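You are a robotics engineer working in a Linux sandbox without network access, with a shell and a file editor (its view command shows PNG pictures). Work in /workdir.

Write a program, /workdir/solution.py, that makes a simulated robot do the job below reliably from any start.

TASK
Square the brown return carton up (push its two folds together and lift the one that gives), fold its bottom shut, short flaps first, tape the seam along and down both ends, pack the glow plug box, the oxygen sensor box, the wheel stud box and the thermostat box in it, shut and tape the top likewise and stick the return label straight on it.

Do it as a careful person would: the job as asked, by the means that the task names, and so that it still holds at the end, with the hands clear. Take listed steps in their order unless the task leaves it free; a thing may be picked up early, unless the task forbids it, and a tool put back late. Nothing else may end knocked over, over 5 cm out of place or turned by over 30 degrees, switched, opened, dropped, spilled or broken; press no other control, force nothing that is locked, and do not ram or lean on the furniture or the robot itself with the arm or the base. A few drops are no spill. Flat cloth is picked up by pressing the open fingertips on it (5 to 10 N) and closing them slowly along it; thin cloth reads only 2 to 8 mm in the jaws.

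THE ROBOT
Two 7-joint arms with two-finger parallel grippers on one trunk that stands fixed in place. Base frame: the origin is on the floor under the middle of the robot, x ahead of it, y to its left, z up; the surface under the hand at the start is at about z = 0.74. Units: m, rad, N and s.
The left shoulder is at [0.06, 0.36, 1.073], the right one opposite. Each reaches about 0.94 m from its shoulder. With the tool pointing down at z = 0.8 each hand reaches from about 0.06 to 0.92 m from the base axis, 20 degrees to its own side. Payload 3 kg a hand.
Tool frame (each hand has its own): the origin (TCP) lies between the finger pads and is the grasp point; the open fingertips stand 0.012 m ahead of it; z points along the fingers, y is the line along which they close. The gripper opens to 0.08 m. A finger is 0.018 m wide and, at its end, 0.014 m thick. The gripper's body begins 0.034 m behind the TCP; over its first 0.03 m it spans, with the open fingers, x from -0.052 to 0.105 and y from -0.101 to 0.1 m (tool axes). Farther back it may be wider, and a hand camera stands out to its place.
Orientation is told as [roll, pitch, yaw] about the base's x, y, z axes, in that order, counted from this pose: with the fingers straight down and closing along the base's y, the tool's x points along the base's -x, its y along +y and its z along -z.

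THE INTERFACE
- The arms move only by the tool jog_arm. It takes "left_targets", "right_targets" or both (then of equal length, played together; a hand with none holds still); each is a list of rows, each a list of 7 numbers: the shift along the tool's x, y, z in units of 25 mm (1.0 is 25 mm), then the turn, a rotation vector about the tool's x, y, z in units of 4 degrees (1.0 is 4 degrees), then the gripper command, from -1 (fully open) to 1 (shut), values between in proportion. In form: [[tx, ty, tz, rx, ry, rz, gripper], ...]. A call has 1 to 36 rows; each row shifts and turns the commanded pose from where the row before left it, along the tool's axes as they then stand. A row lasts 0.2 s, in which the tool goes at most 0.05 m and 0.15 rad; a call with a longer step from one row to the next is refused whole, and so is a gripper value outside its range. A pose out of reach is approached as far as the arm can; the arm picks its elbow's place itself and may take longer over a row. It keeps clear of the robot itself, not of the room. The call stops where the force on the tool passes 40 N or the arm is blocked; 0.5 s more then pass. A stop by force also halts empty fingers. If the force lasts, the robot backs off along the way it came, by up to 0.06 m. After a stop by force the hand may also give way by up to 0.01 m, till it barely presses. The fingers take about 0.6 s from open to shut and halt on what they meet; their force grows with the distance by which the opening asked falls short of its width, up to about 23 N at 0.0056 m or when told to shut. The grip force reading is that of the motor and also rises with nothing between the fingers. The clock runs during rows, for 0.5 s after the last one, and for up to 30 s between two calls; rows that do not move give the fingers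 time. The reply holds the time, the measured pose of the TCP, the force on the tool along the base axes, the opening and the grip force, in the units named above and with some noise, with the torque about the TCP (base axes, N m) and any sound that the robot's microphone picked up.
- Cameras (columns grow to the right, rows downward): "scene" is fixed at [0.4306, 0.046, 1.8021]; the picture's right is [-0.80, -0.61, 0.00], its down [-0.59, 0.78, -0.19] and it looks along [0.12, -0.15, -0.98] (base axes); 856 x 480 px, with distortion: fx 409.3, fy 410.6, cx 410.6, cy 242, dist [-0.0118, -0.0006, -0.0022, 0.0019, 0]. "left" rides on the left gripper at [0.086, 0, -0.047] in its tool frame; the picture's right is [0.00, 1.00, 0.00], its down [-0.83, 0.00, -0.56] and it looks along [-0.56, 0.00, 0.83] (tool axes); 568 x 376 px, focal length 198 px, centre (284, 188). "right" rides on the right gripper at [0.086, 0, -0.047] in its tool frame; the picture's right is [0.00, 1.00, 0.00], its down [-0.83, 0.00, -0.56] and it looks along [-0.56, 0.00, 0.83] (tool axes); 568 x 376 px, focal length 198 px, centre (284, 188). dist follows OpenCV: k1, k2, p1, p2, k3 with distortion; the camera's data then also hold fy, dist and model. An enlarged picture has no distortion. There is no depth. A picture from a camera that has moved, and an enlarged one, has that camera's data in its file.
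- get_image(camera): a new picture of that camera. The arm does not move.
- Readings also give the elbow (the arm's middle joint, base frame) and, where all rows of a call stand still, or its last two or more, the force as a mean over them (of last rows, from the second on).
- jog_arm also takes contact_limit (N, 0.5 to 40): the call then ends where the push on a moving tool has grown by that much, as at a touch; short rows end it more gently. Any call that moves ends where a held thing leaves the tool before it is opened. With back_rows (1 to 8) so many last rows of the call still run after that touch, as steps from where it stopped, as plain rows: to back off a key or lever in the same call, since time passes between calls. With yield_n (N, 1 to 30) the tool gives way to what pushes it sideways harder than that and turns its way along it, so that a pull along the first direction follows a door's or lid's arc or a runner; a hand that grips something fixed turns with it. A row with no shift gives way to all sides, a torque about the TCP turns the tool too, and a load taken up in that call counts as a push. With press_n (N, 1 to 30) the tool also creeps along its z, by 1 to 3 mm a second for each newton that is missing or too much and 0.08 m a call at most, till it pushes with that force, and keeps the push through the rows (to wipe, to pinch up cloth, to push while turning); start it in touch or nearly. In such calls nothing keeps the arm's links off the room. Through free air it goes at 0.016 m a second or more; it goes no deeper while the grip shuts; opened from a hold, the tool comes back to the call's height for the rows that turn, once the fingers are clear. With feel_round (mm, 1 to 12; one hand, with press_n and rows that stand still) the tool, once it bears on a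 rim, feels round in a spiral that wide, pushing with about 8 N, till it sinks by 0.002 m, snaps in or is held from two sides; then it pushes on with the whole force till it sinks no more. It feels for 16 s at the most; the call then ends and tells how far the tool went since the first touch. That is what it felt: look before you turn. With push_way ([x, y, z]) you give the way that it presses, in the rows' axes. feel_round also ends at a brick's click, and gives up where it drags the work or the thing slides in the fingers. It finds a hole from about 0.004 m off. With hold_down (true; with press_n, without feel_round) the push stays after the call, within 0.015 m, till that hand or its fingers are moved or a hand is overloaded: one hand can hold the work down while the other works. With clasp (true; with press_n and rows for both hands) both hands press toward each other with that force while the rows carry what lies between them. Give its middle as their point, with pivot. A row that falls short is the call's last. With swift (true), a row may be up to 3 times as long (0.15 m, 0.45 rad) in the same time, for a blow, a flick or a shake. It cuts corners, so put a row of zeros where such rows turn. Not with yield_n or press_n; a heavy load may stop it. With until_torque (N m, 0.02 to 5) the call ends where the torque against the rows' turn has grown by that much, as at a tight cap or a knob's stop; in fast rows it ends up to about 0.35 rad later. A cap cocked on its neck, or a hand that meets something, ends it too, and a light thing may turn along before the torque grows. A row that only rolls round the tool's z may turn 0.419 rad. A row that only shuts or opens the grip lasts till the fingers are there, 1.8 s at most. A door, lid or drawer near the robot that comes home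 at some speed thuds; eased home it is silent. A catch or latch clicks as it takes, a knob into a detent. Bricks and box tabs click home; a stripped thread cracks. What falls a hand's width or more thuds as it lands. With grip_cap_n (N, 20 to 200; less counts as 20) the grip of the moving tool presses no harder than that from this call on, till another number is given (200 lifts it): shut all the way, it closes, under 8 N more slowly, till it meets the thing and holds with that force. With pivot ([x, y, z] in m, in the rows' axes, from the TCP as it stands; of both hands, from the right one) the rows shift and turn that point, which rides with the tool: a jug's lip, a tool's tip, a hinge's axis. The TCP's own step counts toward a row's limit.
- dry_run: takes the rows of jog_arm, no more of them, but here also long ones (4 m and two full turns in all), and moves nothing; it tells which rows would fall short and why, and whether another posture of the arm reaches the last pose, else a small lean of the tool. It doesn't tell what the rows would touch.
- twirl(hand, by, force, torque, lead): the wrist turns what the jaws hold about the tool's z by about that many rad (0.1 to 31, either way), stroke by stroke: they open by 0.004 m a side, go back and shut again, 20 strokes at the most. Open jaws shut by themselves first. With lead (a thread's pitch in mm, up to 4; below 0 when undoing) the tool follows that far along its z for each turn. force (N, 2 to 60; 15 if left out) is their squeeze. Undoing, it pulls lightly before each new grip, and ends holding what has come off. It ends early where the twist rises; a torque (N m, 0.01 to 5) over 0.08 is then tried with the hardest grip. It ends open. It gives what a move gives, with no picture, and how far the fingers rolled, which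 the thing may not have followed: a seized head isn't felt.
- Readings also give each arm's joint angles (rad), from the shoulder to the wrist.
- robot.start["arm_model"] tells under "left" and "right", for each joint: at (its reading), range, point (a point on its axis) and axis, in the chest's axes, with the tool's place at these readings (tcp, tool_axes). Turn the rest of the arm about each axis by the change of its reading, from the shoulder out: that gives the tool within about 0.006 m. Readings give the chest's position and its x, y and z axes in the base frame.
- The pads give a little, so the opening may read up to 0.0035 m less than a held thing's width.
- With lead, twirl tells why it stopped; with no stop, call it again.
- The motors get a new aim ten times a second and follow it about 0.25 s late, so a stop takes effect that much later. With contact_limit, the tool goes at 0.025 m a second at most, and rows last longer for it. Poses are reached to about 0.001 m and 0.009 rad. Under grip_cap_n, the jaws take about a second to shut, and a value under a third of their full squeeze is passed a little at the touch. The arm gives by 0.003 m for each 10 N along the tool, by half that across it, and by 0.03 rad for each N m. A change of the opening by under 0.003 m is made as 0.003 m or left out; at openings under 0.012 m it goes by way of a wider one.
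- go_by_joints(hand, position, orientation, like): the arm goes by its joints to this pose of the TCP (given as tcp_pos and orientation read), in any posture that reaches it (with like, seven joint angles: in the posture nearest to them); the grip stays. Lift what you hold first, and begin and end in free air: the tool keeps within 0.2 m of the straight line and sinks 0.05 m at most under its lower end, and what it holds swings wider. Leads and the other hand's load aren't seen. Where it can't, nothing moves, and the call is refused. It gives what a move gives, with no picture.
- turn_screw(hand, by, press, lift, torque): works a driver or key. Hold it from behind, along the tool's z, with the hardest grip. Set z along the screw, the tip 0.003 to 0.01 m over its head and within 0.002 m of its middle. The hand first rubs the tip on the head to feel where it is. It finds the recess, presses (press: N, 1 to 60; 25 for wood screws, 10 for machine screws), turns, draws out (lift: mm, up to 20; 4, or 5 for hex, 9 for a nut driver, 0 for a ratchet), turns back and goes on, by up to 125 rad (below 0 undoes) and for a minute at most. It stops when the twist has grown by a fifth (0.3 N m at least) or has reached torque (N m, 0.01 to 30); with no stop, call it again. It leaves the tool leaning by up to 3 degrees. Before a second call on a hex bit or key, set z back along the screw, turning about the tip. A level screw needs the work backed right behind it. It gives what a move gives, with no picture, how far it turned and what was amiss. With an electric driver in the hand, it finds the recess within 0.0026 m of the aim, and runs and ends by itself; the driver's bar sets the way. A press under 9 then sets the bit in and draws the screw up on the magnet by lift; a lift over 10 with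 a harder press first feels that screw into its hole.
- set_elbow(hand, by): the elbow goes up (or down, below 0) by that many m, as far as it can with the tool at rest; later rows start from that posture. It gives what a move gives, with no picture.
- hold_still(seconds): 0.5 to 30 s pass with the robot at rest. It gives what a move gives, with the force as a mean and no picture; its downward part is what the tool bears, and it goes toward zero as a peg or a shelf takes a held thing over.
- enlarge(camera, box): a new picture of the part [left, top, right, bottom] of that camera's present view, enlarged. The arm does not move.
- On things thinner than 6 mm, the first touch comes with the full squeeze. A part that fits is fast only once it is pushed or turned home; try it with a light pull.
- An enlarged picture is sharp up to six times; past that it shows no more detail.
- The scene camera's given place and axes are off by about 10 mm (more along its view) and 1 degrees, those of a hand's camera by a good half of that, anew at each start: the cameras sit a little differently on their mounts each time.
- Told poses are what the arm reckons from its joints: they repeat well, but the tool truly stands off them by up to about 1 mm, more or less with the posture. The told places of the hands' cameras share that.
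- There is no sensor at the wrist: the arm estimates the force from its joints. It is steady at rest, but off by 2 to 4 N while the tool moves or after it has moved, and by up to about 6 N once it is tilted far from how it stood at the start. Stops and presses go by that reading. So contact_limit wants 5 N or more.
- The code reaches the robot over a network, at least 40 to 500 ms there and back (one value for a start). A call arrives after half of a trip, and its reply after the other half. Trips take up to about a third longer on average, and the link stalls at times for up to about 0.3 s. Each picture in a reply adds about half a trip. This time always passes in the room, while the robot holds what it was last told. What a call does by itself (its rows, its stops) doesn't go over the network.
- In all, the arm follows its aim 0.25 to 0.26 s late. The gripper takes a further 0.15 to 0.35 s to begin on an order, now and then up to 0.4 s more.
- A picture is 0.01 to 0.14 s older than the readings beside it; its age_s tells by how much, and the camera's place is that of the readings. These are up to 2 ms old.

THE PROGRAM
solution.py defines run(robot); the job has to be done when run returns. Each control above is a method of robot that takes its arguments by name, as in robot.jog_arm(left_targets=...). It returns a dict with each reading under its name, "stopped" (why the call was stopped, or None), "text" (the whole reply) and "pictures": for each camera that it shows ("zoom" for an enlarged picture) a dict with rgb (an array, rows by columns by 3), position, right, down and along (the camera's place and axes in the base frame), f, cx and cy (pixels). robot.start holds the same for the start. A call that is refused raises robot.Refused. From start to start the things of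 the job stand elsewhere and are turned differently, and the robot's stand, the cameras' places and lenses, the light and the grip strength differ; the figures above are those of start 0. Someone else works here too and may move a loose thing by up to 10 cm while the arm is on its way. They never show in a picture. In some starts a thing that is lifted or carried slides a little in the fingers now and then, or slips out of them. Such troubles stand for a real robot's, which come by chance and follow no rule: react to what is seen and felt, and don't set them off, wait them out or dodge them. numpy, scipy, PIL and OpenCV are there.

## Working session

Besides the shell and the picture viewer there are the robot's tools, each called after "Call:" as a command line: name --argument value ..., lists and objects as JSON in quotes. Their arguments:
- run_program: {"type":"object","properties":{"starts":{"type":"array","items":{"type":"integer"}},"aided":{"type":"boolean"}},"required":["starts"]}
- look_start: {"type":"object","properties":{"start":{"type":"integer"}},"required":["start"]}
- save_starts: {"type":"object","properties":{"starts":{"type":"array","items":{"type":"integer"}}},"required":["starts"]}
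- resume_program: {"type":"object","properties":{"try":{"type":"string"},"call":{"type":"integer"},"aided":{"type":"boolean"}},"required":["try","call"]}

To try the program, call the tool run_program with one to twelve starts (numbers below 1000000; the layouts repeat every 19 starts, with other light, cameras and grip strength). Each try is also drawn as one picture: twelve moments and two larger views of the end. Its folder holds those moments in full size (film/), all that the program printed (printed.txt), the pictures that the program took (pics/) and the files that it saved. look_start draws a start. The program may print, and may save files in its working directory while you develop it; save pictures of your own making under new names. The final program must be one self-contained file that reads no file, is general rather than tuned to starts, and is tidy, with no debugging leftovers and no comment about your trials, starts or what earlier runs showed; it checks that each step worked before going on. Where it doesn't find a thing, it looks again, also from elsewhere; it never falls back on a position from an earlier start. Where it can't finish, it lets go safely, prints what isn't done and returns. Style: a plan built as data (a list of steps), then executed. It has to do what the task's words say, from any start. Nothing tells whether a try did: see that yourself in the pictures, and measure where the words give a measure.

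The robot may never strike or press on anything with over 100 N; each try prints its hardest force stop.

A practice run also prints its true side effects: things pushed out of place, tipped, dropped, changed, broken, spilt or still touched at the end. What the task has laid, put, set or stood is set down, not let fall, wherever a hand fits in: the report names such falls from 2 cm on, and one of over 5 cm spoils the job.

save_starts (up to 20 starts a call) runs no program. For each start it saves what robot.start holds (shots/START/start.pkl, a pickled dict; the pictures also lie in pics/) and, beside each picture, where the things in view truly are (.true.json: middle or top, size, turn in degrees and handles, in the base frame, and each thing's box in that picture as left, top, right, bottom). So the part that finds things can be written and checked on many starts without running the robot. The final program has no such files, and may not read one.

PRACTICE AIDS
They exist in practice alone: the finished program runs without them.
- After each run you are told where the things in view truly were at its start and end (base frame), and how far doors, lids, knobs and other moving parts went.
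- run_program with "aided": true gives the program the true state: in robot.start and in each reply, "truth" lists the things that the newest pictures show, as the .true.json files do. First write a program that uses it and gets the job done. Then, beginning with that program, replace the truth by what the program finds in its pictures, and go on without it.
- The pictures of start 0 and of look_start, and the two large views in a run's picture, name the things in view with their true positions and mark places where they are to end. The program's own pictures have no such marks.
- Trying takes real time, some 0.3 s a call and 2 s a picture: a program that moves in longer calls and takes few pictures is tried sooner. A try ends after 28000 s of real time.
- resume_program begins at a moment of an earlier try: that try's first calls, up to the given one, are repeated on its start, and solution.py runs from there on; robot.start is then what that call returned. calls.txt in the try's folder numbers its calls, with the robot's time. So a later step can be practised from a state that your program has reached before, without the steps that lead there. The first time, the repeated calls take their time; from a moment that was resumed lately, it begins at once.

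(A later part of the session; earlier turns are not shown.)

Call:
run_program --starts '[1,8,10,13,18,5,9,11]' --aided true

```text
start 1: the program ran to its end; ended at 437 s after 181 calls; force stops 0; side effects: none; picture: runs/103_start1/film.png
truly, at the start (base frame, m): brown return carton middle [0.7, -0.065, 0.742], turned -90.0 degrees; glow plug box middle [0.552, 0.184, 0.754], turned 175.0 degrees; brown return carton inside top [0.655, -0.065, 0.828], turned -90.0 degrees; oxygen sensor box middle [0.688, 0.144, 0.762], turned -120.0 degrees; wheel stud box middle [0.594, 0.322, 0.76], turned -155.0 degrees; thermostat box middle [0.68, 0.349, 0.765], turned -151.0 degrees; return label middle [0.805, 0.195, 0.815], turned -90.0 degrees; brown return carton back bottom flap middle [0.606, -0.235, 0.752], turned to 0.0 degrees (shut 90.0, open 0.0); brown return carton back wall middle [0.7, -0.235, 0.752], turned to 178.0 degrees (shut 90.0, open 0.0); brown return carton front bottom flap middle [0.606, -0.065, 0.742], turned to 0.0 degrees (shut 90.0, open 0.0); brown return carton left bottom flap middle [0.61, -0.03, 0.749], turned to 0.0 degrees (shut 90.0, open 0.0); brown return carton back top flap middle [0.794, -0.235, 0.752], turned to 0.0 degrees (shut 90.0, open 0.0); brown return carton left wall middle [0.7, -0.03, 0.749], turned to 2.0 degrees (shut 90.0, open 0.0); brown return carton front top flap middle [0.794, -0.065, 0.742], turned to 0.0 degrees (shut 90.0, open 0.0); brown return carton left top flap middle [0.79, -0.03, 0.749], turned to 0.0 degrees (shut 90.0, open 0.0); red tape gun middle [0.714, -0.488, 0.769], turned 5.0 degrees
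truly, at the end (base frame, m): brown return carton middle [0.7, -0.065, 0.742], turned -90.0 degrees; glow plug box middle [0.552, 0.184, 0.754], turned 175.0 degrees; brown return carton inside top [0.655, -0.065, 0.828], turned -90.0 degrees; oxygen sensor box middle [0.688, 0.144, 0.762], turned -120.0 degrees; wheel stud box middle [0.594, 0.322, 0.76], turned -155.0 degrees; thermostat box middle [0.68, 0.349, 0.765], turned -151.0 degrees; return label middle [0.805, 0.195, 0.815], turned -90.0 degrees; red tape gun middle [0.714, -0.488, 0.769], turned 5.0 degrees; brown return carton back wall middle [0.7, -0.235, 0.752], turned to 178.0 degrees (shut 90.0, open 0.0); brown return carton back bottom flap middle [0.606, -0.235, 0.752], turned to 0.0 degrees (shut 90.0, open 0.0); brown return carton back top flap middle [0.794, -0.235, 0.752], turned to 0.0 degrees (shut 90.0, open 0.0)
truly, parts that move: brown return carton back bottom flap turns from 90 (shut) to 0 (open) degrees: 0 at the start, 0 to 0 on the way, 0 at the end; brown return carton back wall turns from 90 (shut) to 0 (open) degrees: 178 at the start, 178 to 178 on the way, 178 at the end; brown return carton front bottom flap turns from 90 (shut) to 0 (open) degrees: 0 at the start, 0 to 0 on the way, 0 at the end; brown return carton left bottom flap turns from 90 (shut) to 0 (open) degrees: 0 at the start, 0 to 0 on the way, 0 at the end; brown return carton back top flap turns from 90 (shut) to 0 (open) degrees: 0 at the start, 0 to 0 on the way, 0 at the end; brown return carton left wall turns from 90 (shut) to 0 (open) degrees: 2 at the start, 2 to 2 on the way, 2 at the end; brown return carton front top flap turns from 90 (shut) to 0 (open) degrees: 0 at the start, 0 to 0 on the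 way, 0 at the end; brown return carton left top flap turns from 90 (shut) to 0 (open) degrees: 0 at the start, 0 to 0 on the way, 0 at the end

start 8: the program ran to its end; ended at 466 s after 181 calls; force stops 0; side effects: none; picture: runs/103_start8/film.png
truly, at the start (base frame, m): brown return carton middle [0.742, -0.166, 0.742], turned -93.0 degrees; glow plug box middle [0.603, 0.112, 0.754], turned -115.0 degrees; brown return carton inside top [0.698, -0.164, 0.828], turned -93.0 degrees; oxygen sensor box middle [0.635, 0.235, 0.762], turned -16.0 degrees; wheel stud box middle [0.738, 0.109, 0.76], turned 43.0 degrees; thermostat box middle [0.726, 0.011, 0.765], turned -116.0 degrees; return label middle [0.874, 0.045, 0.815], turned -105.0 degrees; brown return carton back bottom flap middle [0.64, -0.331, 0.752], turned to 0.0 degrees (shut 90.0, open 0.0); brown return carton front bottom flap middle [0.649, -0.161, 0.742], turned to 0.0 degrees (shut 90.0, open 0.0); brown return carton left bottom flap middle [0.654, -0.126, 0.749], turned to 0.0 degrees (shut 90.0, open 0.0); brown return carton back wall middle [0.734, -0.336, 0.752], turned to 178.0 degrees (shut 90.0, open 0.0); brown return carton left wall middle [0.744, -0.131, 0.749], turned to 2.0 degrees (shut 90.0, open 0.0); brown return carton back top flap middle [0.827, -0.341, 0.752], turned to 0.0 degrees (shut 90.0, open 0.0); label feeder middle [0.9, 0.039, 0.777], turned -105.0 degrees
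truly, at the end (base frame, m): brown return carton middle [0.742, -0.166, 0.742], turned -93.0 degrees; glow plug box middle [0.603, 0.112, 0.754], turned -115.0 degrees; brown return carton inside top [0.698, -0.164, 0.828], turned -93.0 degrees; oxygen sensor box middle [0.635, 0.235, 0.762], turned -16.0 degrees; wheel stud box middle [0.738, 0.109, 0.76], turned 43.0 degrees; thermostat box middle [0.726, 0.011, 0.765], turned -116.0 degrees; return label middle [0.874, 0.045, 0.815], turned -105.0 degrees; brown return carton back bottom flap middle [0.64, -0.331, 0.752], turned to 0.0 degrees (shut 90.0, open 0.0); brown return carton back wall middle [0.734, -0.336, 0.752], turned to 178.0 degrees (shut 90.0, open 0.0); red tape gun middle [0.757, -0.531, 0.769], turned 12.0 degrees; brown return carton back top flap middle [0.827, -0.341, 0.752], turned to 0.0 degrees (shut 90.0, open 0.0)
truly, parts that move: brown return carton back bottom flap turns from 90 (shut) to 0 (open) degrees: 0 at the start, 0 to 0 on the way, 0 at the end; brown return carton front bottom flap turns from 90 (shut) to 0 (open) degrees: 0 at the start, 0 to 0 on the way, 0 at the end; brown return carton left bottom flap turns from 90 (shut) to 0 (open) degrees: 0 at the start, 0 to 0 on the way, 0 at the end; brown return carton back wall turns from 90 (shut) to 0 (open) degrees: 178 at the start, 178 to 178 on the way, 178 at the end; brown return carton left wall turns from 90 (shut) to 0 (open) degrees: 2 at the start, 2 to 2 on the way, 2 at the end; brown return carton back top flap turns from 90 (shut) to 0 (open) degrees: 0 at the start, 0 to 0 on the way, 0 at the end; brown return carton front top flap turns from 90 (shut) to 0 (open) degrees: 0 at the start, 0 to 0 on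 the way, 0 at the end; brown return carton left top flap turns from 90 (shut) to 0 (open) degrees: 0 at the start, 0 to 0 on the way, 0 at the end

start 10: the program ran to its end; ended at 520 s after 181 calls; force stops 0; side effects: none; picture: runs/103_start10/film.png
truly, at the start (base frame, m): brown return carton middle [0.69, -0.203, 0.742], turned -74.0 degrees; glow plug box middle [0.593, 0.064, 0.754], turned -88.0 degrees; brown return carton inside top [0.647, -0.216, 0.828], turned -74.0 degrees; oxygen sensor box middle [0.706, 0.0, 0.762], turned 163.0 degrees; wheel stud box middle [0.717, 0.092, 0.76], turned 92.0 degrees; thermostat box middle [0.681, 0.289, 0.765], turned 15.0 degrees; return label middle [0.83, 0.093, 0.815], turned -88.0 degrees; brown return carton front bottom flap middle [0.6, -0.23, 0.742], turned to 0.0 degrees (shut 90.0, open 0.0); brown return carton left bottom flap middle [0.593, -0.195, 0.749], turned to 0.0 degrees (shut 90.0, open 0.0); brown return carton back bottom flap middle [0.648, -0.393, 0.752], turned to 0.0 degrees (shut 90.0, open 0.0); brown return carton left wall middle [0.68, -0.169, 0.749], turned to 2.0 degrees (shut 90.0, open 0.0); brown return carton back wall middle [0.738, -0.366, 0.752], turned to 178.0 degrees (shut 90.0, open 0.0); label feeder middle [0.856, 0.094, 0.777], turned -88.0 degrees; brown return carton left top flap middle [0.766, -0.144, 0.749], turned to 0.0 degrees (shut 90.0, open 0.0); brown return carton front top flap middle [0.78, -0.177, 0.742], turned to 0.0 degrees (shut 90.0, open 0.0); brown return carton back top flap middle [0.828, -0.34, 0.752], turned to 0.0 degrees (shut 90.0, open 0.0)
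truly, at the end (base frame, m): brown return carton middle [0.69, -0.203, 0.742], turned -74.0 degrees; glow plug box middle [0.593, 0.064, 0.754], turned -88.0 degrees; brown return carton inside top [0.647, -0.216, 0.828], turned -74.0 degrees; oxygen sensor box middle [0.706, 0.0, 0.762], turned 163.0 degrees; wheel stud box middle [0.717, 0.092, 0.76], turned 92.0 degrees; thermostat box middle [0.681, 0.289, 0.765], turned 15.0 degrees; return label middle [0.83, 0.093, 0.815], turned -88.0 degrees; brown return carton back bottom flap middle [0.648, -0.393, 0.752], turned to 0.0 degrees (shut 90.0, open 0.0); brown return carton back wall middle [0.738, -0.366, 0.752], turned to 178.0 degrees (shut 90.0, open 0.0); brown return carton back top flap middle [0.828, -0.34, 0.752], turned to 0.0 degrees (shut 90.0, open 0.0); brown return carton front bottom flap middle [0.6, -0.23, 0.742], turned to 0.0 degrees (shut 90.0, open 0.0); brown return carton left bottom flap middle [0.593, -0.195, 0.749], turned to 0.0 degrees (shut 90.0, open 0.0); brown return carton left wall middle [0.68, -0.169, 0.749], turned to 2.0 degrees (shut 90.0, open 0.0)
truly, parts that move: brown return carton front bottom flap turns from 90 (shut) to 0 (open) degrees: 0 at the start, 0 to 0 on the way, 0 at the end; brown return carton left bottom flap turns from 90 (shut) to 0 (open) degrees: 0 at the start, 0 to 0 on the way, 0 at the end; brown return carton back bottom flap turns from 90 (shut) to 0 (open) degrees: 0 at the start, 0 to 0 on the way, 0 at the end; brown return carton left wall turns from 90 (shut) to 0 (open) degrees: 2 at the start, 2 to 2 on the way, 2 at the end; brown return carton back wall turns from 90 (shut) to 0 (open) degrees: 178 at the start, 178 to 178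 on the way, 178 at the end; brown return carton left top flap turns from 90 (shut) to 0 (open) degrees: 0 at the start, 0 to 0 on the way, 0 at the end; brown return carton front top flap turns from 90 (shut) to 0 (open) degrees: 0 at the start, 0 to 0 on the way, 0 at the end; brown return carton back top flap turns from 90 (shut) to 0 (open) degrees: 0 at the start, 0 to 0 on the way, 0 at the end

start 13: the program ran to its end; ended at 474 s after 181 calls; force stops 0; side effects: none; picture: runs/103_start13/film.png
truly, at the start (base frame, m): brown return carton middle [0.702, -0.158, 0.742], turned -113.0 degrees; glow plug box middle [0.691, 0.306, 0.754], turned -58.0 degrees; brown return carton inside top [0.66, -0.141, 0.828], turned -113.0 degrees; oxygen sensor box middle [0.644, 0.052, 0.762], turned 179.0 degrees; wheel stud box middle [0.585, 0.16, 0.76], turned -109.0 degrees; thermostat box middle [0.715, 0.186, 0.765], turned -84.0 degrees; return label middle [0.851, 0.106, 0.815], turned -86.0 degrees; brown return carton back bottom flap middle [0.55, -0.279, 0.752], turned to 0.0 degrees (shut 90.0, open 0.0); brown return carton front bottom flap middle [0.615, -0.122, 0.742], turned to 0.0 degrees (shut 90.0, open 0.0); brown return carton left bottom flap middle [0.632, -0.091, 0.749], turned to 0.0 degrees (shut 90.0, open 0.0); brown return carton back wall middle [0.636, -0.315, 0.752], turned to 178.0 degrees (shut 90.0, open 0.0); brown return carton left wall middle [0.715, -0.126, 0.749], turned to 2.0 degrees (shut 90.0, open 0.0); brown return carton back top flap middle [0.723, -0.351, 0.752], turned to 0.0 degrees (shut 90.0, open 0.0); label feeder middle [0.877, 0.108, 0.777], turned -86.0 degrees; brown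 return carton front top flap middle [0.788, -0.194, 0.742], turned to 0.0 degrees (shut 90.0, open 0.0); brown return carton left top flap middle [0.798, -0.16, 0.749], turned to 0.0 degrees (shut 90.0, open 0.0)
truly, at the end (base frame, m): brown return carton middle [0.702, -0.158, 0.742], turned -113.0 degrees; glow plug box middle [0.691, 0.306, 0.754], turned -58.0 degrees; brown return carton inside top [0.66, -0.141, 0.828], turned -113.0 degrees; oxygen sensor box middle [0.644, 0.052, 0.762], turned 179.0 degrees; wheel stud box middle [0.585, 0.16, 0.76], turned -109.0 degrees; thermostat box middle [0.715, 0.186, 0.765], turned -84.0 degrees; return label middle [0.851, 0.106, 0.815], turned -86.0 degrees; brown return carton back wall middle [0.636, -0.315, 0.752], turned to 178.0 degrees (shut 90.0, open 0.0); brown return carton back top flap middle [0.723, -0.351, 0.752], turned to 0.0 degrees (shut 90.0, open 0.0); brown return carton back bottom flap middle [0.55, -0.279, 0.752], turned to 0.0 degrees (shut 90.0, open 0.0); red tape gun middle [0.697, -0.565, 0.769], turned -17.0 degrees
truly, parts that move: brown return carton back bottom flap turns from 90 (shut) to 0 (open) degrees: 0 at the start, 0 to 0 on the way, 0 at the end; brown return carton front bottom flap turns from 90 (shut) to 0 (open) degrees: 0 at the start, 0 to 0 on the way, 0 at the end; brown return carton left bottom flap turns from 90 (shut) to 0 (open) degrees: 0 at the start, 0 to 0 on the way, 0 at the end; brown return carton back wall turns from 90 (shut) to 0 (open) degrees: 178 at the start, 178 to 178 on the way, 178 at the end; brown return carton left wall turns from 90 (shut) to 0 (open) degrees: 2 at the start, 2 to 2 on the way, 2 at the end; brown return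 carton back top flap turns from 90 (shut) to 0 (open) degrees: 0 at the start, 0 to 0 on the way, 0 at the end; brown return carton front top flap turns from 90 (shut) to 0 (open) degrees: 0 at the start, 0 to 0 on the way, 0 at the end; brown return carton left top flap turns from 90 (shut) to 0 (open) degrees: 0 at the start, 0 to 0 on the way, 0 at the end

start 18: the program ran to its end; ended at 470 s after 181 calls; force stops 0; side effects: none; picture: runs/103_start18/film.png
truly, at the start (base frame, m): brown return carton middle [0.715, -0.202, 0.742], turned -88.0 degrees; glow plug box middle [0.56, -0.023, 0.754], turned 100.0 degrees; brown return carton inside top [0.671, -0.203, 0.828], turned -88.0 degrees; oxygen sensor box middle [0.707, 0.001, 0.762], turned -104.0 degrees; wheel stud box middle [0.623, 0.236, 0.76], turned -153.0 degrees; thermostat box middle [0.721, 0.183, 0.765], turned -163.0 degrees; return label middle [0.829, 0.089, 0.815], turned -117.0 degrees; brown return carton back bottom flap middle [0.626, -0.374, 0.752], turned to 0.0 degrees (shut 90.0, open 0.0); brown return carton back wall middle [0.72, -0.372, 0.752], turned to 178.0 degrees (shut 90.0, open 0.0); brown return carton front bottom flap middle [0.622, -0.204, 0.742], turned to 0.0 degrees (shut 90.0, open 0.0); brown return carton left bottom flap middle [0.625, -0.169, 0.749], turned to 0.0 degrees (shut 90.0, open 0.0); brown return carton left wall middle [0.714, -0.167, 0.749], turned to 2.0 degrees (shut 90.0, open 0.0); brown return carton back top flap middle [0.814, -0.369, 0.752], turned to 0.0 degrees (shut 90.0, open 0.0); brown return carton front top flap middle [0.809, -0.199, 0.742], turned to 0.0 degrees (shut 90.0, open 0.0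); brown return carton left top flap middle [0.804, -0.164, 0.749], turned to 0.0 degrees (shut 90.0, open 0.0); label feeder middle [0.852, 0.077, 0.777], turned -117.0 degrees
truly, at the end (base frame, m): brown return carton middle [0.715, -0.202, 0.742], turned -88.0 degrees; glow plug box middle [0.56, -0.023, 0.754], turned 100.0 degrees; brown return carton inside top [0.671, -0.203, 0.828], turned -88.0 degrees; oxygen sensor box middle [0.707, 0.001, 0.762], turned -104.0 degrees; wheel stud box middle [0.623, 0.236, 0.76], turned -153.0 degrees; thermostat box middle [0.721, 0.183, 0.765], turned -163.0 degrees; return label middle [0.829, 0.089, 0.815], turned -117.0 degrees; brown return carton back bottom flap middle [0.626, -0.374, 0.752], turned to 0.0 degrees (shut 90.0, open 0.0); brown return carton back wall middle [0.72, -0.372, 0.752], turned to 178.0 degrees (shut 90.0, open 0.0); brown return carton back top flap middle [0.814, -0.369, 0.752], turned to 0.0 degrees (shut 90.0, open 0.0); brown return carton front bottom flap middle [0.622, -0.204, 0.742], turned to 0.0 degrees (shut 90.0, open 0.0); brown return carton left bottom flap middle [0.625, -0.169, 0.749], turned to 0.0 degrees (shut 90.0, open 0.0); brown return carton left wall middle [0.714, -0.167, 0.749], turned to 2.0 degrees (shut 90.0, open 0.0)
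truly, parts that move: brown return carton back bottom flap turns from 90 (shut) to 0 (open) degrees: 0 at the start, 0 to 0 on the way, 0 at the end; brown return carton back wall turns from 90 (shut) to 0 (open) degrees: 178 at the start, 178 to 178 on the way, 178 at the end; brown return carton front bottom flap turns from 90 (shut) to 0 (open) degrees: 0 at the start, 0 to 0 on the way, 0 at the end; brown return carton left bottom flap turns from 90 (shut) to 0 (open) degrees: 0 at the start, 0 to 0 on the way, 0 at the end; brown return carton left wall turns from 90 (shut) to 0 (open) degrees: 2 at the start, 2 to 2 on the way, 2 at the end; brown return carton back top flap turns from 90 (shut) to 0 (open) degrees: 0 at the start, 0 to 0 on the way, 0 at the end; brown return carton front top flap turns from 90 (shut) to 0 (open) degrees: 0 at the start, 0 to 0 on the way, 0 at the end; brown return carton left top flap turns from 90 (shut) to 0 (open) degrees: 0 at the start, 0 to 0 on the way, 0 at the end

start 5: the program ran to its end; ended at 451 s after 181 calls; force stops 0; side effects: none; picture: runs/103_start5/film.png
truly, at the start (base frame, m): brown return carton middle [0.683, -0.201, 0.742], turned -89.0 degrees; glow plug box middle [0.507, 0.062, 0.754], turned 46.0 degrees; brown return carton inside top [0.638, -0.202, 0.828], turned -89.0 degrees; oxygen sensor box middle [0.744, -0.025, 0.762], turned -5.0 degrees; wheel stud box middle [0.539, 0.178, 0.76], turned -129.0 degrees; thermostat box middle [0.621, 0.009, 0.765], turned 96.0 degrees; return label middle [0.729, 0.139, 0.815], turned -117.0 degrees; brown return carton back bottom flap middle [0.593, -0.374, 0.752], turned to 0.0 degrees (shut 90.0, open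 0.0); label feeder middle [0.752, 0.127, 0.777], turned -117.0 degrees; brown return carton back wall middle [0.687, -0.371, 0.752], turned to 178.0 degrees (shut 90.0, open 0.0); brown return carton front bottom flap middle [0.589, -0.204, 0.742], turned to 0.0 degrees (shut 90.0, open 0.0); brown return carton left bottom flap middle [0.592, -0.168, 0.749], turned to 0.0 degrees (shut 90.0, open 0.0); brown return carton left wall middle [0.682, -0.166, 0.749], turned to 2.0 degrees (shut 90.0, open 0.0); brown return carton back top flap middle [0.781, -0.369, 0.752], turned to 0.0 degrees (shut 90.0, open 0.0); brown return carton front top flap middle [0.777, -0.199, 0.742], turned to 0.0 degrees (shut 90.0, open 0.0); brown return carton left top flap middle [0.772, -0.164, 0.749], turned to 0.0 degrees (shut 90.0, open 0.0)
truly, at the end (base frame, m): brown return carton middle [0.683, -0.201, 0.742], turned -89.0 degrees; glow plug box middle [0.507, 0.062, 0.754], turned 46.0 degrees; brown return carton inside top [0.638, -0.202, 0.828], turned -89.0 degrees; oxygen sensor box middle [0.744, -0.025, 0.762], turned -5.0 degrees; wheel stud box middle [0.539, 0.178, 0.76], turned -129.0 degrees; thermostat box middle [0.621, 0.009, 0.765], turned 96.0 degrees; return label middle [0.729, 0.139, 0.815], turned -117.0 degrees; brown return carton back wall middle [0.687, -0.371, 0.752], turned to 178.0 degrees (shut 90.0, open 0.0); brown return carton back bottom flap middle [0.593, -0.374, 0.752], turned to 0.0 degrees (shut 90.0, open 0.0); brown return carton back top flap middle [0.781, -0.369, 0.752], turned to 0.0 degrees (shut 90.0, open 0.0); red tape gun middle [0.727, -0.577, 0.769], turned 8.0 degrees; brown return carton front bottom flap middle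 [0.589, -0.204, 0.742], turned to 0.0 degrees (shut 90.0, open 0.0); brown return carton left wall middle [0.682, -0.166, 0.749], turned to 2.0 degrees (shut 90.0, open 0.0); brown return carton left bottom flap middle [0.592, -0.168, 0.749], turned to 0.0 degrees (shut 90.0, open 0.0)
truly, parts that move: brown return carton back bottom flap turns from 90 (shut) to 0 (open) degrees: 0 at the start, 0 to 0 on the way, 0 at the end; brown return carton back wall turns from 90 (shut) to 0 (open) degrees: 178 at the start, 178 to 178 on the way, 178 at the end; brown return carton front bottom flap turns from 90 (shut) to 0 (open) degrees: 0 at the start, 0 to 0 on the way, 0 at the end; brown return carton left bottom flap turns from 90 (shut) to 0 (open) degrees: 0 at the start, 0 to 0 on the way, 0 at the end; brown return carton left wall turns from 90 (shut) to 0 (open) degrees: 2 at the start, 2 to 2 on the way, 2 at the end; brown return carton back top flap turns from 90 (shut) to 0 (open) degrees: 0 at the start, 0 to 0 on the way, 0 at the end; brown return carton front top flap turns from 90 (shut) to 0 (open) degrees: 0 at the start, 0 to 0 on the way, 0 at the end; brown return carton left top flap turns from 90 (shut) to 0 (open) degrees: 0 at the start, 0 to 0 on the way, 0 at the end

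start 9: the program ran to its end; ended at 473 s after 253 calls; force stops 0; side effects: none; picture: runs/103_start9/film.png
truly, at the start (base frame, m): brown return carton middle [0.6, -0.115, 0.742], turned -90.0 degrees; glow plug box middle [0.446, 0.271, 0.754], turned -112.0 degrees; brown return carton inside top [0.555, -0.115, 0.828], turned -90.0 degrees; oxygen sensor box middle [0.683, 0.274, 0.762], turned 120.0 degrees; wheel stud box middle [0.542, 0.318, 0.76], turned -87.0 degrees; thermostat box middle [0.564, 0.074, 0.765], turned -117.0 degrees; return label middle [0.705, 0.145, 0.815], turned -90.0 degrees; brown return carton left bottom flap middle [0.51, -0.08, 0.749], turned to 0.0 degrees (shut 90.0, open 0.0); brown return carton front bottom flap middle [0.506, -0.115, 0.742], turned to 0.0 degrees (shut 90.0, open 0.0); brown return carton left wall middle [0.6, -0.08, 0.749], turned to 2.0 degrees (shut 90.0, open 0.0); brown return carton back bottom flap middle [0.506, -0.285, 0.752], turned to 0.0 degrees (shut 90.0, open 0.0); brown return carton back wall middle [0.6, -0.285, 0.752], turned to 178.0 degrees (shut 90.0, open 0.0); brown return carton left top flap middle [0.69, -0.08, 0.749], turned to 0.0 degrees (shut 90.0, open 0.0); brown return carton front top flap middle [0.694, -0.115, 0.742], turned to 0.0 degrees (shut 90.0, open 0.0); brown return carton back top flap middle [0.694, -0.285, 0.752], turned to 0.0 degrees (shut 90.0, open 0.0); label feeder middle [0.731, 0.145, 0.777], turned -90.0 degrees
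truly, at the end (base frame, m): brown return carton middle [0.6, -0.115, 0.742], turned -90.0 degrees; glow plug box middle [0.446, 0.271, 0.754], turned -112.0 degrees; brown return carton inside top [0.555, -0.115, 0.828], turned -90.0 degrees; oxygen sensor box middle [0.683, 0.274, 0.762], turned 120.0 degrees; wheel stud box middle [0.542, 0.318, 0.76], turned -87.0 degrees; thermostat box middle [0.564, 0.074, 0.765], turned -117.0 degrees; return label middle [0.705, 0.145, 0.815], turned -90.0 degrees
truly, parts that move: brown return carton left bottom flap turns from 90 (shut) to 0 (open) degrees: 0 at the start, 0 to 0 on the way, 0 at the end; brown return carton front bottom flap turns from 90 (shut) to 0 (open) degrees: 0 at the start, 0 to 0 on the way, 0 at the end; brown return carton left wall turns from 90 (shut) to 0 (open) degrees: 2 at the start, 2 to 2 on the way, 2 at the end; brown return carton back bottom flap turns from 90 (shut) to 0 (open) degrees: 0 at the start, 0 to 0 on the way, 0 at the end; brown return carton back wall turns from 90 (shut) to 0 (open) degrees: 178 at the start, 178 to 178 on the way, 178 at the end; brown return carton left top flap turns from 90 (shut) to 0 (open) degrees: 0 at the start, 0 to 0 on the way, 0 at the end; brown return carton front top flap turns from 90 (shut) to 0 (open) degrees: 0 at the start, 0 to 0 on the way, 0 at the end; brown return carton back top flap turns from 90 (shut) to 0 (open) degrees: 0 at the start, 0 to 0 on the way, 0 at the end

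start 11: the program ran to its end; ended at 362 s after 198 calls; force stops 0; side effects: none; picture: runs/103_start11/film.png
truly, at the start (base frame, m): brown return carton middle [0.448, -0.119, 0.742], turned -76.0 degrees; glow plug box middle [0.549, 0.073, 0.754], turned 160.0 degrees; brown return carton inside top [0.404, -0.129, 0.828], turned -76.0 degrees; oxygen sensor box middle [0.541, 0.168, 0.762], turned 164.0 degrees; wheel stud box middle [0.408, 0.153, 0.76], turned 14.0 degrees; thermostat box middle [0.533, 0.304, 0.765], turned -162.0 degrees; return label middle [0.689, 0.082, 0.815], turned -118.0 degrees; brown return carton back top flap middle [0.579, -0.261, 0.752], turned to 0.0 degrees (shut 90.0, open 0.0); brown return carton back wall middle [0.488, -0.284, 0.752], turned to 178.0 degrees (shut 90.0, open 0.0); red tape gun middle [0.633, -0.507, 0.769], turned 32.0 degrees; label feeder middle [0.712, 0.07, 0.777], turned -118.0 degrees; brown return carton back bottom flap middle [0.397, -0.306, 0.752], turned to 0.0 degrees (shut 90.0, open 0.0); brown return carton front top flap middle [0.539, -0.096, 0.742], turned to 0.0 degrees (shut 90.0, open 0.0); brown return carton left top flap middle [0.527, -0.063, 0.749], turned to 0.0 degrees (shut 90.0, open 0.0); brown return carton left wall middle [0.439, -0.084, 0.749], turned to 2.0 degrees (shut 90.0, open 0.0); leaflet middle [0.936, -0.19, 0.873], turned -87.0 degrees
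truly, at the end (base frame, m): glow plug box middle [0.549, 0.073, 0.754], turned 160.0 degrees; brown return carton inside top [0.404, -0.129, 0.828], turned -76.0 degrees; oxygen sensor box middle [0.541, 0.168, 0.762], turned 164.0 degrees; wheel stud box middle [0.408, 0.153, 0.76], turned 14.0 degrees; thermostat box middle [0.533, 0.304, 0.765], turned -162.0 degrees; return label middle [0.689, 0.082, 0.815], turned -118.0 degrees; brown return carton back bottom flap middle [0.397, -0.306, 0.752], turned to 0.0 degrees (shut 90.0, open 0.0)
truly, parts that move: brown return carton back top flap turns from 90 (shut) to 0 (open) degrees: 0 at the start, 0 to 0 on the way, 0 at the end; brown return carton back wall turns from 90 (shut) to 0 (open) degrees: 178 at the start, 178 to 178 on the way, 178 at the end; brown return carton back bottom flap turns from 90 (shut) to 0 (open) degrees: 0 at the start, 0 to 0 on the way, 0 at the end; brown return carton front top flap turns from 90 (shut) to 0 (open) degrees: 0 at the start, 0 to 0 on the way, 0 at the end; brown return carton left top flap turns from 90 (shut) to 0 (open) degrees: 0 at the start, 0 to 0 on the way, 0 at the end; brown return carton left wall turns from 90 (shut) to 0 (open) degrees: 2 at the start, 2 to 2 on the way, 2 at the end; brown return carton right top flap turns from 90 (shut) to 0 (open) degrees: -0 at the start, -0 to -0 on the way, -0 at the end; brown return carton right wall turns from 90 (shut) to 0 (open) degrees: 2 at the start, 2 to 2 on the way, 2 at the end
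```

```bash
cd /workdir; for s in 1 8 10 13 18 5 9 11; do echo "## $s"; grep -v "^==" runs/103_start$s/log.txt | cut -c1-150; done
```

```text
## 1
variant 0
[0.6,-0.9,0.1,0.1] [0.9,-0.8,-0.6,-3.3] [1.5,-1.0,-0.2,-3.1] 1 1 1 [1.3,-2.6,0.8,-1.9]
[0.8,-0.8,0.4,-0.6] [1.4,-2.5,0.0,-1.9] [1.5,-2.3,-0.3,-1.7] 1 1 1 [1.2,-2.6,0.8,-1.8]
[0.8,-0.9,0.3,-0.2] [1.4,-2.6,0.1,-1.8] [1.6,-2.4,-0.2,-1.7] 1 1 1 [1.2,-2.6,0.8,-1.7]
[0.5,-1.3,0.1,0.1] [1.4,-2.5,0.0,-1.9] [1.4,-2.3,-0.3,-1.8] 1 1 1 [1.3,-2.5,0.8,-1.8]
[0.6,-1.1,0.1,0.5] [1.3,-2.6,-0.0,-1.7] [1.4,-2.3,-0.4,-1.6] 1 1 1 [1.2,-2.6,0.7,-1.8]
#105   !dry_run right hand would fall short: row 5, 6, 7, 8, 9, 10, 11 (row 5: joint 2, 7 at its end (1 is at the shoulder); short by 0.046 m and 0.78
#106   !jog_arm right hand out of reach, approached as far as the arm can: row 22 (row 22: joint 2, 7 at its end (1 is at the shoulder); short by 0.00
#107   !jog_arm right hand out of reach, approached as far as the arm can: row 1 (row 1: joint 2, 7 at its end (1 is at the shoulder); short by 0.004 
#108   !jog_arm right hand out of reach, approached as far as the arm can: row 1 (row 1: joint 2, 7 at its end (1 is at the shoulder); short by 0.01 m
[-0.5,1.6,0.3,-1.5] [-1.7,2.7,1.7,-3.6] [-1.7,2.7,1.7,-3.6] 0 0 0 [-1.7,2.8,1.7,-3.6]
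#109   !jog_arm right hand out of reach, approached as far as the arm can: row 1 (row 1: joint 2, 7 at its end (1 is at the shoulder); short by 0.02 m
#126   !jog_arm right hand out of reach, approached as far as the arm can: row 11 (row 11: joint 6, 7 at its end (1 is at the shoulder); short by 0.01
[0.6,-0.6,0.1,-0.5] [0.9,-0.5,-0.6,-3.6] [1.5,-0.8,-0.3,-3.3] 1 1 0 [1.1,-0.2,-0.6,-3.6]
#127   !jog_arm right hand out of reach, approached as far as the arm can: row 2 (row 2: joint 6, 7 at its end (1 is at the shoulder); short by 0.027 
[1.0,-0.8,0.6,-0.7] [1.4,-2.5,0.1,-1.8] [1.5,-2.3,-0.2,-1.7] 1 1 1 [1.2,-2.6,0.8,-1.8]
[0.9,-0.9,0.4,-0.0] [1.3,-2.6,0.0,-1.7] [1.5,-2.3,-0.3,-1.6] 1 1 1 [1.1,-2.6,0.7,-1.7]
[0.7,-1.2,0.3,0.8] [1.3,-2.8,0.1,-1.5] [1.6,-2.5,-0.1,-1.5] 1 1 1 [1.0,-2.6,0.7,-1.6]
END 181 t=437
## 8
variant 1
[0.6,-0.9,0.1,0.1] [1.3,-2.7,0.3,-1.8] [1.5,-2.4,-0.2,-1.6] 1 1 1 [1.2,-2.6,0.8,-1.7]
[0.8,-0.8,0.3,-0.6] [1.3,-2.7,0.3,-1.9] [1.5,-2.3,-0.3,-1.7] 1 1 1 [1.3,-2.6,0.8,-1.8]
[0.8,-0.9,0.3,-0.2] [1.3,-2.8,0.3,-1.7] [1.6,-2.5,-0.2,-1.6] 1 1 1 [1.1,-2.6,0.8,-1.6]
[0.5,-1.3,0.1,0.1] [1.3,-2.7,0.2,-1.9] [1.4,-2.3,-0.3,-1.7] 1 1 1 [1.3,-2.5,0.7,-1.8]
[0.6,-1.1,0.1,0.5] [1.3,-2.7,0.2,-1.8] [1.4,-2.2,-0.4,-1.7] 1 1 1 [1.2,-2.6,0.7,-1.8]
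#105   !dry_run right hand would fall short: row 4, 5, 6, 7, 8, 9, 10, 11 (row 4: joint 2, 7 at its end (1 is at the shoulder); short by 0.004 m and 0
#106   !jog_arm right hand out of reach, approached as far as the arm can: row 24 (row 24: joint 2, 7 at its end (1 is at the shoulder); short by 0.00
#107   !jog_arm right hand out of reach, approached as far as the arm can: row 1 (row 1: joint 2, 7 at its end (1 is at the shoulder); short by 0.005 
#108   !jog_arm right hand out of reach, approached as far as the arm can: row 1 (row 1: joint 2, 7 at its end (1 is at the shoulder); short by 0.009 
[-0.5,1.6,0.3,-1.5] [-1.7,2.7,1.5,-3.6] [-1.7,2.7,1.5,-3.6] 0 0 0 [-1.7,2.7,1.5,-3.6]
#109   !jog_arm right hand out of reach, approached as far as the arm can: row 1 (row 1: joint 2, 7 at its end (1 is at the shoulder); short by 0.021 
[0.6,-0.6,0.1,-0.5] [1.4,-2.7,0.4,-1.8] [1.6,-2.5,-0.1,-1.6] 1 1 1 [1.2,-2.5,0.9,-1.7]
[1.0,-0.8,0.6,-0.7] [1.3,-2.7,0.3,-1.8] [1.5,-2.3,-0.2,-1.7] 1 1 1 [1.2,-2.6,0.8,-1.7]
[0.9,-0.9,0.5,-0.0] [1.2,-2.8,0.2,-1.6] [1.5,-2.4,-0.3,-1.5] 1 1 1 [1.0,-2.6,0.7,-1.7]
[0.7,-1.2,0.3,0.8] [1.2,-2.9,0.3,-1.5] [1.6,-2.5,-0.1,-1.5] 1 1 1 [1.0,-2.6,0.7,-1.5]
END 181 t=466
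## 10
variant 2
[0.6,-0.9,0.1,0.1] [1.4,-2.7,0.3,-1.9] [1.5,-2.3,-0.2,-1.7] 1 1 1 [1.2,-2.6,0.8,-1.8]
[0.8,-0.8,0.4,-0.6] [1.4,-2.7,0.3,-1.9] [1.5,-2.3,-0.3,-1.7] 1 1 1 [1.3,-2.6,0.8,-1.8]
[0.8,-0.9,0.3,-0.2] [1.4,-2.7,0.4,-1.8] [1.6,-2.4,-0.2,-1.6] 1 1 1 [1.2,-2.6,0.8,-1.7]
[0.5,-1.3,0.1,0.1] [1.4,-2.7,0.3,-2.0] [1.4,-2.3,-0.3,-1.8] 1 1 1 [1.3,-2.5,0.8,-1.8]
[0.6,-1.1,0.1,0.5] [1.4,-2.6,0.3,-1.9] [1.4,-2.3,-0.4,-1.7] 1 1 1 [1.2,-2.6,0.7,-1.8]
#105   !dry_run right hand would fall short: row 5, 6, 7, 8, 9, 10, 11, 12 (row 5: joint 2, 7 at its end (1 is at the shoulder); short by 0.046 m and 
#106   !jog_arm right hand out of reach, approached as far as the arm can: row 22 (row 22: joint 2, 7 at its end (1 is at the shoulder); short by 0.00
#107   !jog_arm right hand out of reach, approached as far as the arm can: row 1 (row 1: joint 2, 7 at its end (1 is at the shoulder); short by 0.004 
#108   !jog_arm right hand out of reach, approached as far as the arm can: row 1 (row 1: joint 2, 7 at its end (1 is at the shoulder); short by 0.01 m
[-0.5,1.6,0.3,-1.5] [-1.7,2.7,1.7,-3.6] [-1.7,2.7,1.7,-3.6] 0 0 0 [-1.7,2.8,1.7,-3.6]
#109   !jog_arm right hand out of reach, approached as far as the arm can: row 1 (row 1: joint 2, 7 at its end (1 is at the shoulder); short by 0.02 m
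[0.6,-0.6,0.1,-0.5] [1.4,-2.7,0.4,-1.8] [1.6,-2.4,-0.2,-1.7] 1 1 1 [1.2,-2.5,0.9,-1.7]
[1.0,-0.8,0.6,-0.7] [1.4,-2.7,0.3,-1.8] [1.5,-2.3,-0.2,-1.7] 1 1 1 [1.2,-2.6,0.8,-1.7]
[0.9,-0.9,0.4,-0.1] [1.4,-2.7,0.3,-1.8] [1.5,-2.3,-0.3,-1.6] 1 1 1 [1.1,-2.6,0.7,-1.7]
[0.7,-1.2,0.3,0.8] [1.4,-2.7,0.4,-1.7] [1.6,-2.5,-0.1,-1.5] 1 1 1 [1.0,-2.6,0.7,-1.6]
END 181 t=520
## 13
variant 3
[0.6,-0.9,0.1,0.1] [1.2,-2.8,0.4,-1.8] [1.5,-2.4,-0.2,-1.6] 1 1 1 [1.1,-2.6,0.7,-1.7]
[0.8,-0.8,0.4,-0.6] [1.3,-2.8,0.4,-1.8] [1.5,-2.4,-0.3,-1.6] 1 1 1 [1.2,-2.6,0.7,-1.7]
[0.8,-0.9,0.3,-0.2] [1.2,-2.8,0.5,-1.7] [1.6,-2.4,-0.2,-1.6] 1 1 1 [1.1,-2.6,0.8,-1.7]
[0.5,-1.3,0.1,0.1] [1.3,-2.8,0.4,-1.9] [1.4,-2.4,-0.3,-1.7] 1 1 1 [1.2,-2.6,0.7,-1.8]
[0.6,-1.1,0.1,0.5] [1.2,-2.9,0.4,-1.7] [1.5,-2.3,-0.3,-1.6] 1 1 1 [1.1,-2.6,0.7,-1.7]
#105   !dry_run right hand would fall short: row 4, 5, 6, 7, 8, 9, 10, 11 (row 4: joint 2, 7 at its end (1 is at the shoulder); short by 0.009 m and 0
#106   !jog_arm right hand out of reach, approached as far as the arm can: row 24 (row 24: joint 2, 7 at its end (1 is at the shoulder); short by 0.00
#107   !jog_arm right hand out of reach, approached as far as the arm can: row 1 (row 1: joint 2, 7 at its end (1 is at the shoulder); short by 0.006 
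#108   !jog_arm right hand out of reach, approached as far as the arm can: row 1 (row 1: joint 2, 7 at its end (1 is at the shoulder); short by 0.009 
[-0.5,1.5,0.3,-1.5] [-1.7,2.6,1.4,-3.6] [-1.7,2.7,1.4,-3.7] 0 0 0 [-1.7,2.7,1.4,-3.6]
#109   !jog_arm right hand out of reach, approached as far as the arm can: row 1 (row 1: joint 2, 7 at its end (1 is at the shoulder); short by 0.02 m
[0.6,-0.6,0.1,-0.5] [1.2,-2.9,0.5,-1.8] [1.6,-2.5,-0.2,-1.6] 1 1 1 [1.2,-2.6,0.8,-1.7]
[1.0,-0.7,0.6,-0.7] [1.3,-2.8,0.4,-1.8] [1.5,-2.4,-0.2,-1.6] 1 1 1 [1.1,-2.6,0.7,-1.7]
[0.9,-0.9,0.5,-0.0] [1.1,-2.8,0.4,-1.6] [1.5,-2.4,-0.3,-1.5] 1 1 1 [1.0,-2.6,0.7,-1.6]
[0.7,-1.2,0.3,0.8] [1.1,-2.9,0.5,-1.6] [1.6,-2.5,-0.1,-1.5] 1 1 1 [1.0,-2.6,0.7,-1.5]
END 181 t=474
## 18
variant 4
[0.6,-0.9,0.1,0.1] [1.4,-2.7,0.5,-1.8] [1.5,-2.4,-0.2,-1.6] 1 1 1 [1.2,-2.6,0.8,-1.7]
[0.8,-0.8,0.4,-0.6] [1.4,-2.7,0.4,-1.9] [1.5,-2.3,-0.3,-1.7] 1 1 1 [1.2,-2.6,0.8,-1.8]
[0.8,-0.9,0.3,-0.2] [1.3,-2.7,0.5,-1.7] [1.6,-2.5,-0.2,-1.6] 1 1 1 [1.1,-2.6,0.8,-1.7]
[0.5,-1.3,0.1,0.1] [1.4,-2.7,0.4,-1.9] [1.4,-2.3,-0.3,-1.7] 1 1 1 [1.3,-2.5,0.8,-1.8]
[0.6,-1.1,0.1,0.5] [1.4,-2.7,0.4,-1.9] [1.4,-2.3,-0.4,-1.7] 1 1 1 [1.2,-2.6,0.7,-1.8]
#105   !dry_run right hand would fall short: row 4, 5, 6, 7, 8, 9, 10, 11, 12 (row 4: joint 2, 7 at its end (1 is at the shoulder); short by 0.003 m a
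#106   !jog_arm right hand out of reach, approached as far as the arm can: row 24 (row 24: joint 2, 7 at its end (1 is at the shoulder); short by 0.00
#107   !jog_arm right hand out of reach, approached as far as the arm can: row 1 (row 1: joint 2, 7 at its end (1 is at the shoulder); short by 0.005 
#108   !jog_arm right hand out of reach, approached as far as the arm can: row 1 (row 1: joint 2, 7 at its end (1 is at the shoulder); short by 0.009 
[-0.5,1.6,0.3,-1.5] [-1.7,2.7,1.5,-3.6] [-1.7,2.7,1.5,-3.6] 0 0 0 [-1.7,2.7,1.5,-3.6]
#109   !jog_arm right hand out of reach, approached as far as the arm can: row 1 (row 1: joint 2, 7 at its end (1 is at the shoulder); short by 0.021 
[0.6,-0.6,0.1,-0.5] [1.4,-2.8,0.5,-1.8] [1.6,-2.5,-0.2,-1.6] 1 1 1 [1.2,-2.5,0.8,-1.7]
[1.0,-0.8,0.6,-0.7] [1.4,-2.7,0.5,-1.8] [1.5,-2.4,-0.2,-1.7] 1 1 1 [1.2,-2.6,0.8,-1.7]
[0.9,-0.9,0.5,-0.0] [1.3,-2.7,0.4,-1.7] [1.5,-2.4,-0.3,-1.5] 1 1 1 [1.1,-2.6,0.7,-1.7]
[0.7,-1.2,0.3,0.8] [1.2,-2.8,0.5,-1.6] [1.6,-2.6,-0.1,-1.4] 1 1 1 [1.0,-2.6,0.7,-1.5]
END 181 t=470
## 5
variant 5
[0.6,-0.9,0.1,0.1] [1.4,-2.6,0.2,-1.8] [1.5,-2.3,-0.2,-1.7] 1 1 1 [1.2,-2.6,0.8,-1.7]
[0.8,-0.8,0.4,-0.6] [1.5,-2.6,0.2,-1.9] [1.5,-2.3,-0.3,-1.7] 1 1 1 [1.2,-2.6,0.8,-1.8]
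[0.8,-0.9,0.3,-0.2] [1.4,-2.6,0.3,-1.7] [1.6,-2.4,-0.2,-1.6] 1 1 1 [1.2,-2.6,0.8,-1.7]
[0.5,-1.3,0.1,0.1] [1.4,-2.6,0.2,-1.9] [1.4,-2.3,-0.3,-1.8] 1 1 1 [1.3,-2.5,0.8,-1.8]
[0.6,-1.1,0.1,0.5] [1.4,-2.6,0.2,-1.8] [1.4,-2.3,-0.4,-1.7] 1 1 1 [1.2,-2.6,0.7,-1.7]
#105   !dry_run right hand would fall short: row 5, 6, 7, 8, 9, 10, 11, 12 (row 5: joint 2, 7 at its end (1 is at the shoulder); short by 0.057 m and 
#106   !jog_arm right hand out of reach, approached as far as the arm can: row 25 (row 25: joint 2, 7 at its end (1 is at the shoulder); short by 0.00
#107   !jog_arm right hand out of reach, approached as far as the arm can: row 1 (row 1: joint 2, 7 at its end (1 is at the shoulder); short by 0.005 
#108   !jog_arm right hand out of reach, approached as far as the arm can: row 1 (row 1: joint 2, 7 at its end (1 is at the shoulder); short by 0.01 m
[-0.5,1.6,0.3,-1.5] [-1.7,2.7,1.5,-3.6] [-1.7,2.7,1.5,-3.6] 0 0 0 [-1.7,2.7,1.5,-3.6]
#109   !jog_arm right hand out of reach, approached as far as the arm can: row 1 (row 1: joint 2, 7 at its end (1 is at the shoulder); short by 0.021 
[0.6,-0.6,0.1,-0.5] [1.5,-2.7,0.3,-1.8] [1.6,-2.4,-0.2,-1.7] 1 1 1 [1.2,-2.6,0.9,-1.7]
[1.0,-0.8,0.6,-0.7] [1.4,-2.6,0.2,-1.8] [1.5,-2.4,-0.2,-1.6] 1 1 1 [1.2,-2.6,0.8,-1.7]
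[0.9,-0.9,0.5,-0.0] [1.4,-2.6,0.2,-1.7] [1.5,-2.3,-0.3,-1.5] 1 1 1 [1.1,-2.6,0.7,-1.7]
[0.7,-1.2,0.3,0.8] [1.4,-2.7,0.3,-1.5] [1.6,-2.6,-0.1,-1.4] 1 1 1 [1.0,-2.6,0.7,-1.6]
END 181 t=451
## 9
left 253 right 180 == 1 find the things RESUME 21 t=23.6
#45   see flat carton  err [ 4. -2.] 0
station [ 0.565 -0.2  ] goal [0.01 0.1 ] -3 lying [ 0.03 -0.  ] 7
#66 t=94 grip | r e=[-1,0,0] F=[1,1,1] g=22.0/32 @@ [-1.0, 0.7, 0.4, 2.3, -1.0, 0.0, 0.2]
   REFUSED go_by_joints it found no way there; nothing moved
[0.9,-0.7,-0.6,-3.4] [1.5,-0.8,-0.2,-3.2] False [1.5,-0.8,-0.2,-3.2]
#70   !jog_arm right hand out of reach, approached as far as the arm can: row 12 (row 12: joint 6, 7 at its end (1 is at the shoulder); short by 0.009
False [1.0,-0.2,-0.6,-3.6]
#71   !jog_arm right hand out of reach, approached as far as the arm can: row 1 (row 1: joint 6, 7 at its end (1 is at the shoulder); short by 0.006 m
TROUBLE a move was cut short: right hand out of reach, approached as far as the arm can: row 1 (row 1: joint 6, 7 at its end (1 is at the shoulder); s
#76 t=124 set down | r e=[-1,0,1] F=[0,0,-4] g=22.0/31 @@ [-2.5, -0.9, 2.2, 2.2, 1.8, 0.7, -1.7]
   gun fit 0.87 0.0259
#104   see tape gun  from home [ 3 -1 28] yaw 4 tilt 1 ('err', [1, -2, 0], 0)
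#119 t=202 grip | r e=[0,0,1] F=[2,0,4] g=22.0/32 @@ [-1.0, 0.7, 0.4, 2.3, -1.0, -0.0, 0.2]
   REFUSED go_by_joints it found no way there; nothing moved
[1.0,-0.4,-0.6,-3.6] [1.4,-0.7,-0.3,-3.3] False [1.4,-0.7,-0.3,-3.3]
#123   !jog_arm right hand out of reach, approached as far as the arm can: row 10 (row 10: joint 6, 7 at its end (1 is at the shoulder); short by 0.00
False [1.2,-0.2,-0.6,-3.6]
#124   !jog_arm right hand out of reach, approached as far as the arm can: row 1 (row 1: joint 6, 7 at its end (1 is at the shoulder); short by 0.008 
TROUBLE a move was cut short: right hand out of reach, approached as far as the arm can: row 1 (row 1: joint 6, 7 at its end (1 is at the shoulder); s
#129 t=232 set down | r e=[1,-2,1] F=[0,0,-3] g=22.0/32 @@ [-2.5, -0.9, 2.2, 2.2, 1.8, 0.7, -1.7]
   gun fit 0.87 0.0259
#157   see tape gun  from home [ 7 -2 28] yaw 4 tilt 1 ('err', [1, -1, 0], 0)
#172 t=310 grip | r e=[0,1,0] F=[0,0,3] g=22.0/33 @@ [-1.0, 0.7, 0.4, 2.2, -1.0, 0.0, 0.3]
   REFUSED go_by_joints it found no way there; nothing moved
[0.9,-0.7,-0.6,-3.4] [1.5,-0.8,-0.2,-3.2] False [1.5,-0.8,-0.2,-3.2]
#176   !jog_arm right hand out of reach, approached as far as the arm can: row 12 (row 12: joint 6, 7 at its end (1 is at the shoulder); short by 0.00
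False [1.0,-0.2,-0.6,-3.6]
#177   !jog_arm right hand out of reach, approached as far as the arm can: row 1 (row 1: joint 6, 7 at its end (1 is at the shoulder); short by 0.007 
TROUBLE a move was cut short: right hand out of reach, approached as far as the arm can: row 1 (row 1: joint 6, 7 at its end (1 is at the shoulder); s
#182 t=340 set down | r e=[1,-2,2] F=[0,1,-4] g=22.0/32 @@ [-2.5, -0.9, 2.2, 2.2, 1.7, 0.7, -1.7]
   gun fit 0.87 0.0259
#210   see tape gun  from home [11 -4 29] yaw 4 tilt 1 ('err', [1, -1, 0], 0)
#225 t=418 grip | r e=[0,1,0] F=[0,1,6] g=22.0/32 @@ [-1.0, 0.7, 0.4, 2.2, -1.0, 0.0, 0.3]
   REFUSED go_by_joints it found no way there; nothing moved
[1.0,-0.4,-0.6,-3.6] [1.5,-0.7,-0.3,-3.3] False [1.5,-0.7,-0.3,-3.3]
#229   !jog_arm right hand out of reach, approached as far as the arm can: row 10 (row 10: joint 6, 7 at its end (1 is at the shoulder); short by 0.00
False [1.2,-0.2,-0.6,-3.6]
#230   !jog_arm right hand out of reach, approached as far as the arm can: row 1 (row 1: joint 6, 7 at its end (1 is at the shoulder); short by 0.008 
TROUBLE a move was cut short: right hand out of reach, approached as far as the arm can: row 1 (row 1: joint 6, 7 at its end (1 is at the shoulder); s
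#235 t=446 set down | r e=[0,-1,1] F=[0,0,-3] g=22.0/32 @@ [-2.5, -0.9, 2.2, 2.2, 1.7, 0.7, -1.6]
END 249 t=473
## 11
left 290 right 253 == 1 find the things RESUME 21 t=19.7
station [ 0.535 -0.238] goal [-0.03  0.1 ] -12 lying [-0.03  0.04] 3
#63 t=81 grip | r e=[0,1,0] F=[-1,0,0] g=22.1/39 @@ [-1.2, 0.8, 0.7, 2.2, -0.8, 0.3, -0.5]
[1.4,-2.6,0.1,-1.8] [1.5,-2.4,-0.2,-1.7] True [1.5,-2.3,-0.2,-1.7]
True [1.2,-2.6,0.8,-1.8]
#72 t=109 set down | r e=[0,0,0] F=[0,0,-3] g=22.1/39 @@ [-1.5, 1.1, 1.0, 2.1, -1.3, 0.5, -0.2]
#91 t=148 grip | r e=[0,0,0] F=[0,0,2] g=22.1/39 @@ [-1.2, 0.9, 0.7, 2.2, -0.9, 0.3, -0.5]
   REFUSED go_by_joints it found no way there; nothing moved
[0.9,-0.5,-0.6,-3.6] [1.5,-0.9,-0.3,-3.2] False [1.5,-0.9,-0.3,-3.2]
#95   !jog_arm right hand out of reach, approached as far as the arm can: row 11 (row 11: joint 6, 7 at its end (1 is at the shoulder); short by 0.018
False [1.1,-0.2,-0.6,-3.6]
#96   !jog_arm right hand out of reach, approached as far as the arm can: row 1 (row 1: joint 6, 7 at its end (1 is at the shoulder); short by 0.009 m
TROUBLE a move was cut short: right hand out of reach, approached as far as the arm can: row 1 (row 1: joint 6, 7 at its end (1 is at the shoulder); s
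#101 t=176 set down | r e=[0,0,1] F=[0,1,-1] g=22.1/39 @@ [-2.6, -0.9, 2.2, 2.1, 1.6, 0.9, -2.0]
   gun fit 0.87 0.0249
#131   see tape gun  from home [ 3  0 27] yaw 33 tilt 1 ('err', [0, 0, -1], 0)
#146 t=247 grip | r e=[0,0,0] F=[1,1,0] g=22.1/38 @@ [-1.2, 0.9, 0.7, 2.2, -0.9, 0.3, -0.5]
[1.4,-2.6,0.1,-1.9] [1.5,-2.3,-0.2,-1.7] True [1.5,-2.3,-0.2,-1.7]
True [1.2,-2.6,0.8,-1.8]
#155 t=275 set down | r e=[0,0,1] F=[0,1,-4] g=22.1/39 @@ [-1.5, 1.1, 1.0, 2.1, -1.3, 0.5, -0.2]
#174 t=314 grip | r e=[0,0,1] F=[0,0,3] g=22.1/39 @@ [-1.2, 0.9, 0.7, 2.2, -0.9, 0.3, -0.5]
   REFUSED go_by_joints it found no way there; nothing moved
[1.0,-0.5,-0.6,-3.6] [1.5,-0.8,-0.3,-3.3] False [1.5,-0.8,-0.3,-3.3]
#178   !jog_arm right hand out of reach, approached as far as the arm can: row 11 (row 11: joint 6, 7 at its end (1 is at the shoulder); short by 0.01
False [1.1,-0.2,-0.6,-3.6]
#179   !jog_arm right hand out of reach, approached as far as the arm can: row 1 (row 1: joint 6, 7 at its end (1 is at the shoulder); short by 0.009 
TROUBLE a move was cut short: right hand out of reach, approached as far as the arm can: row 1 (row 1: joint 6, 7 at its end (1 is at the shoulder); s
#184 t=340 set down | r e=[0,-1,1] F=[0,1,-1] g=22.1/39 @@ [-2.6, -0.9, 2.2, 2.1, 1.6, 0.9, -2.0]
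END 196 t=362
```

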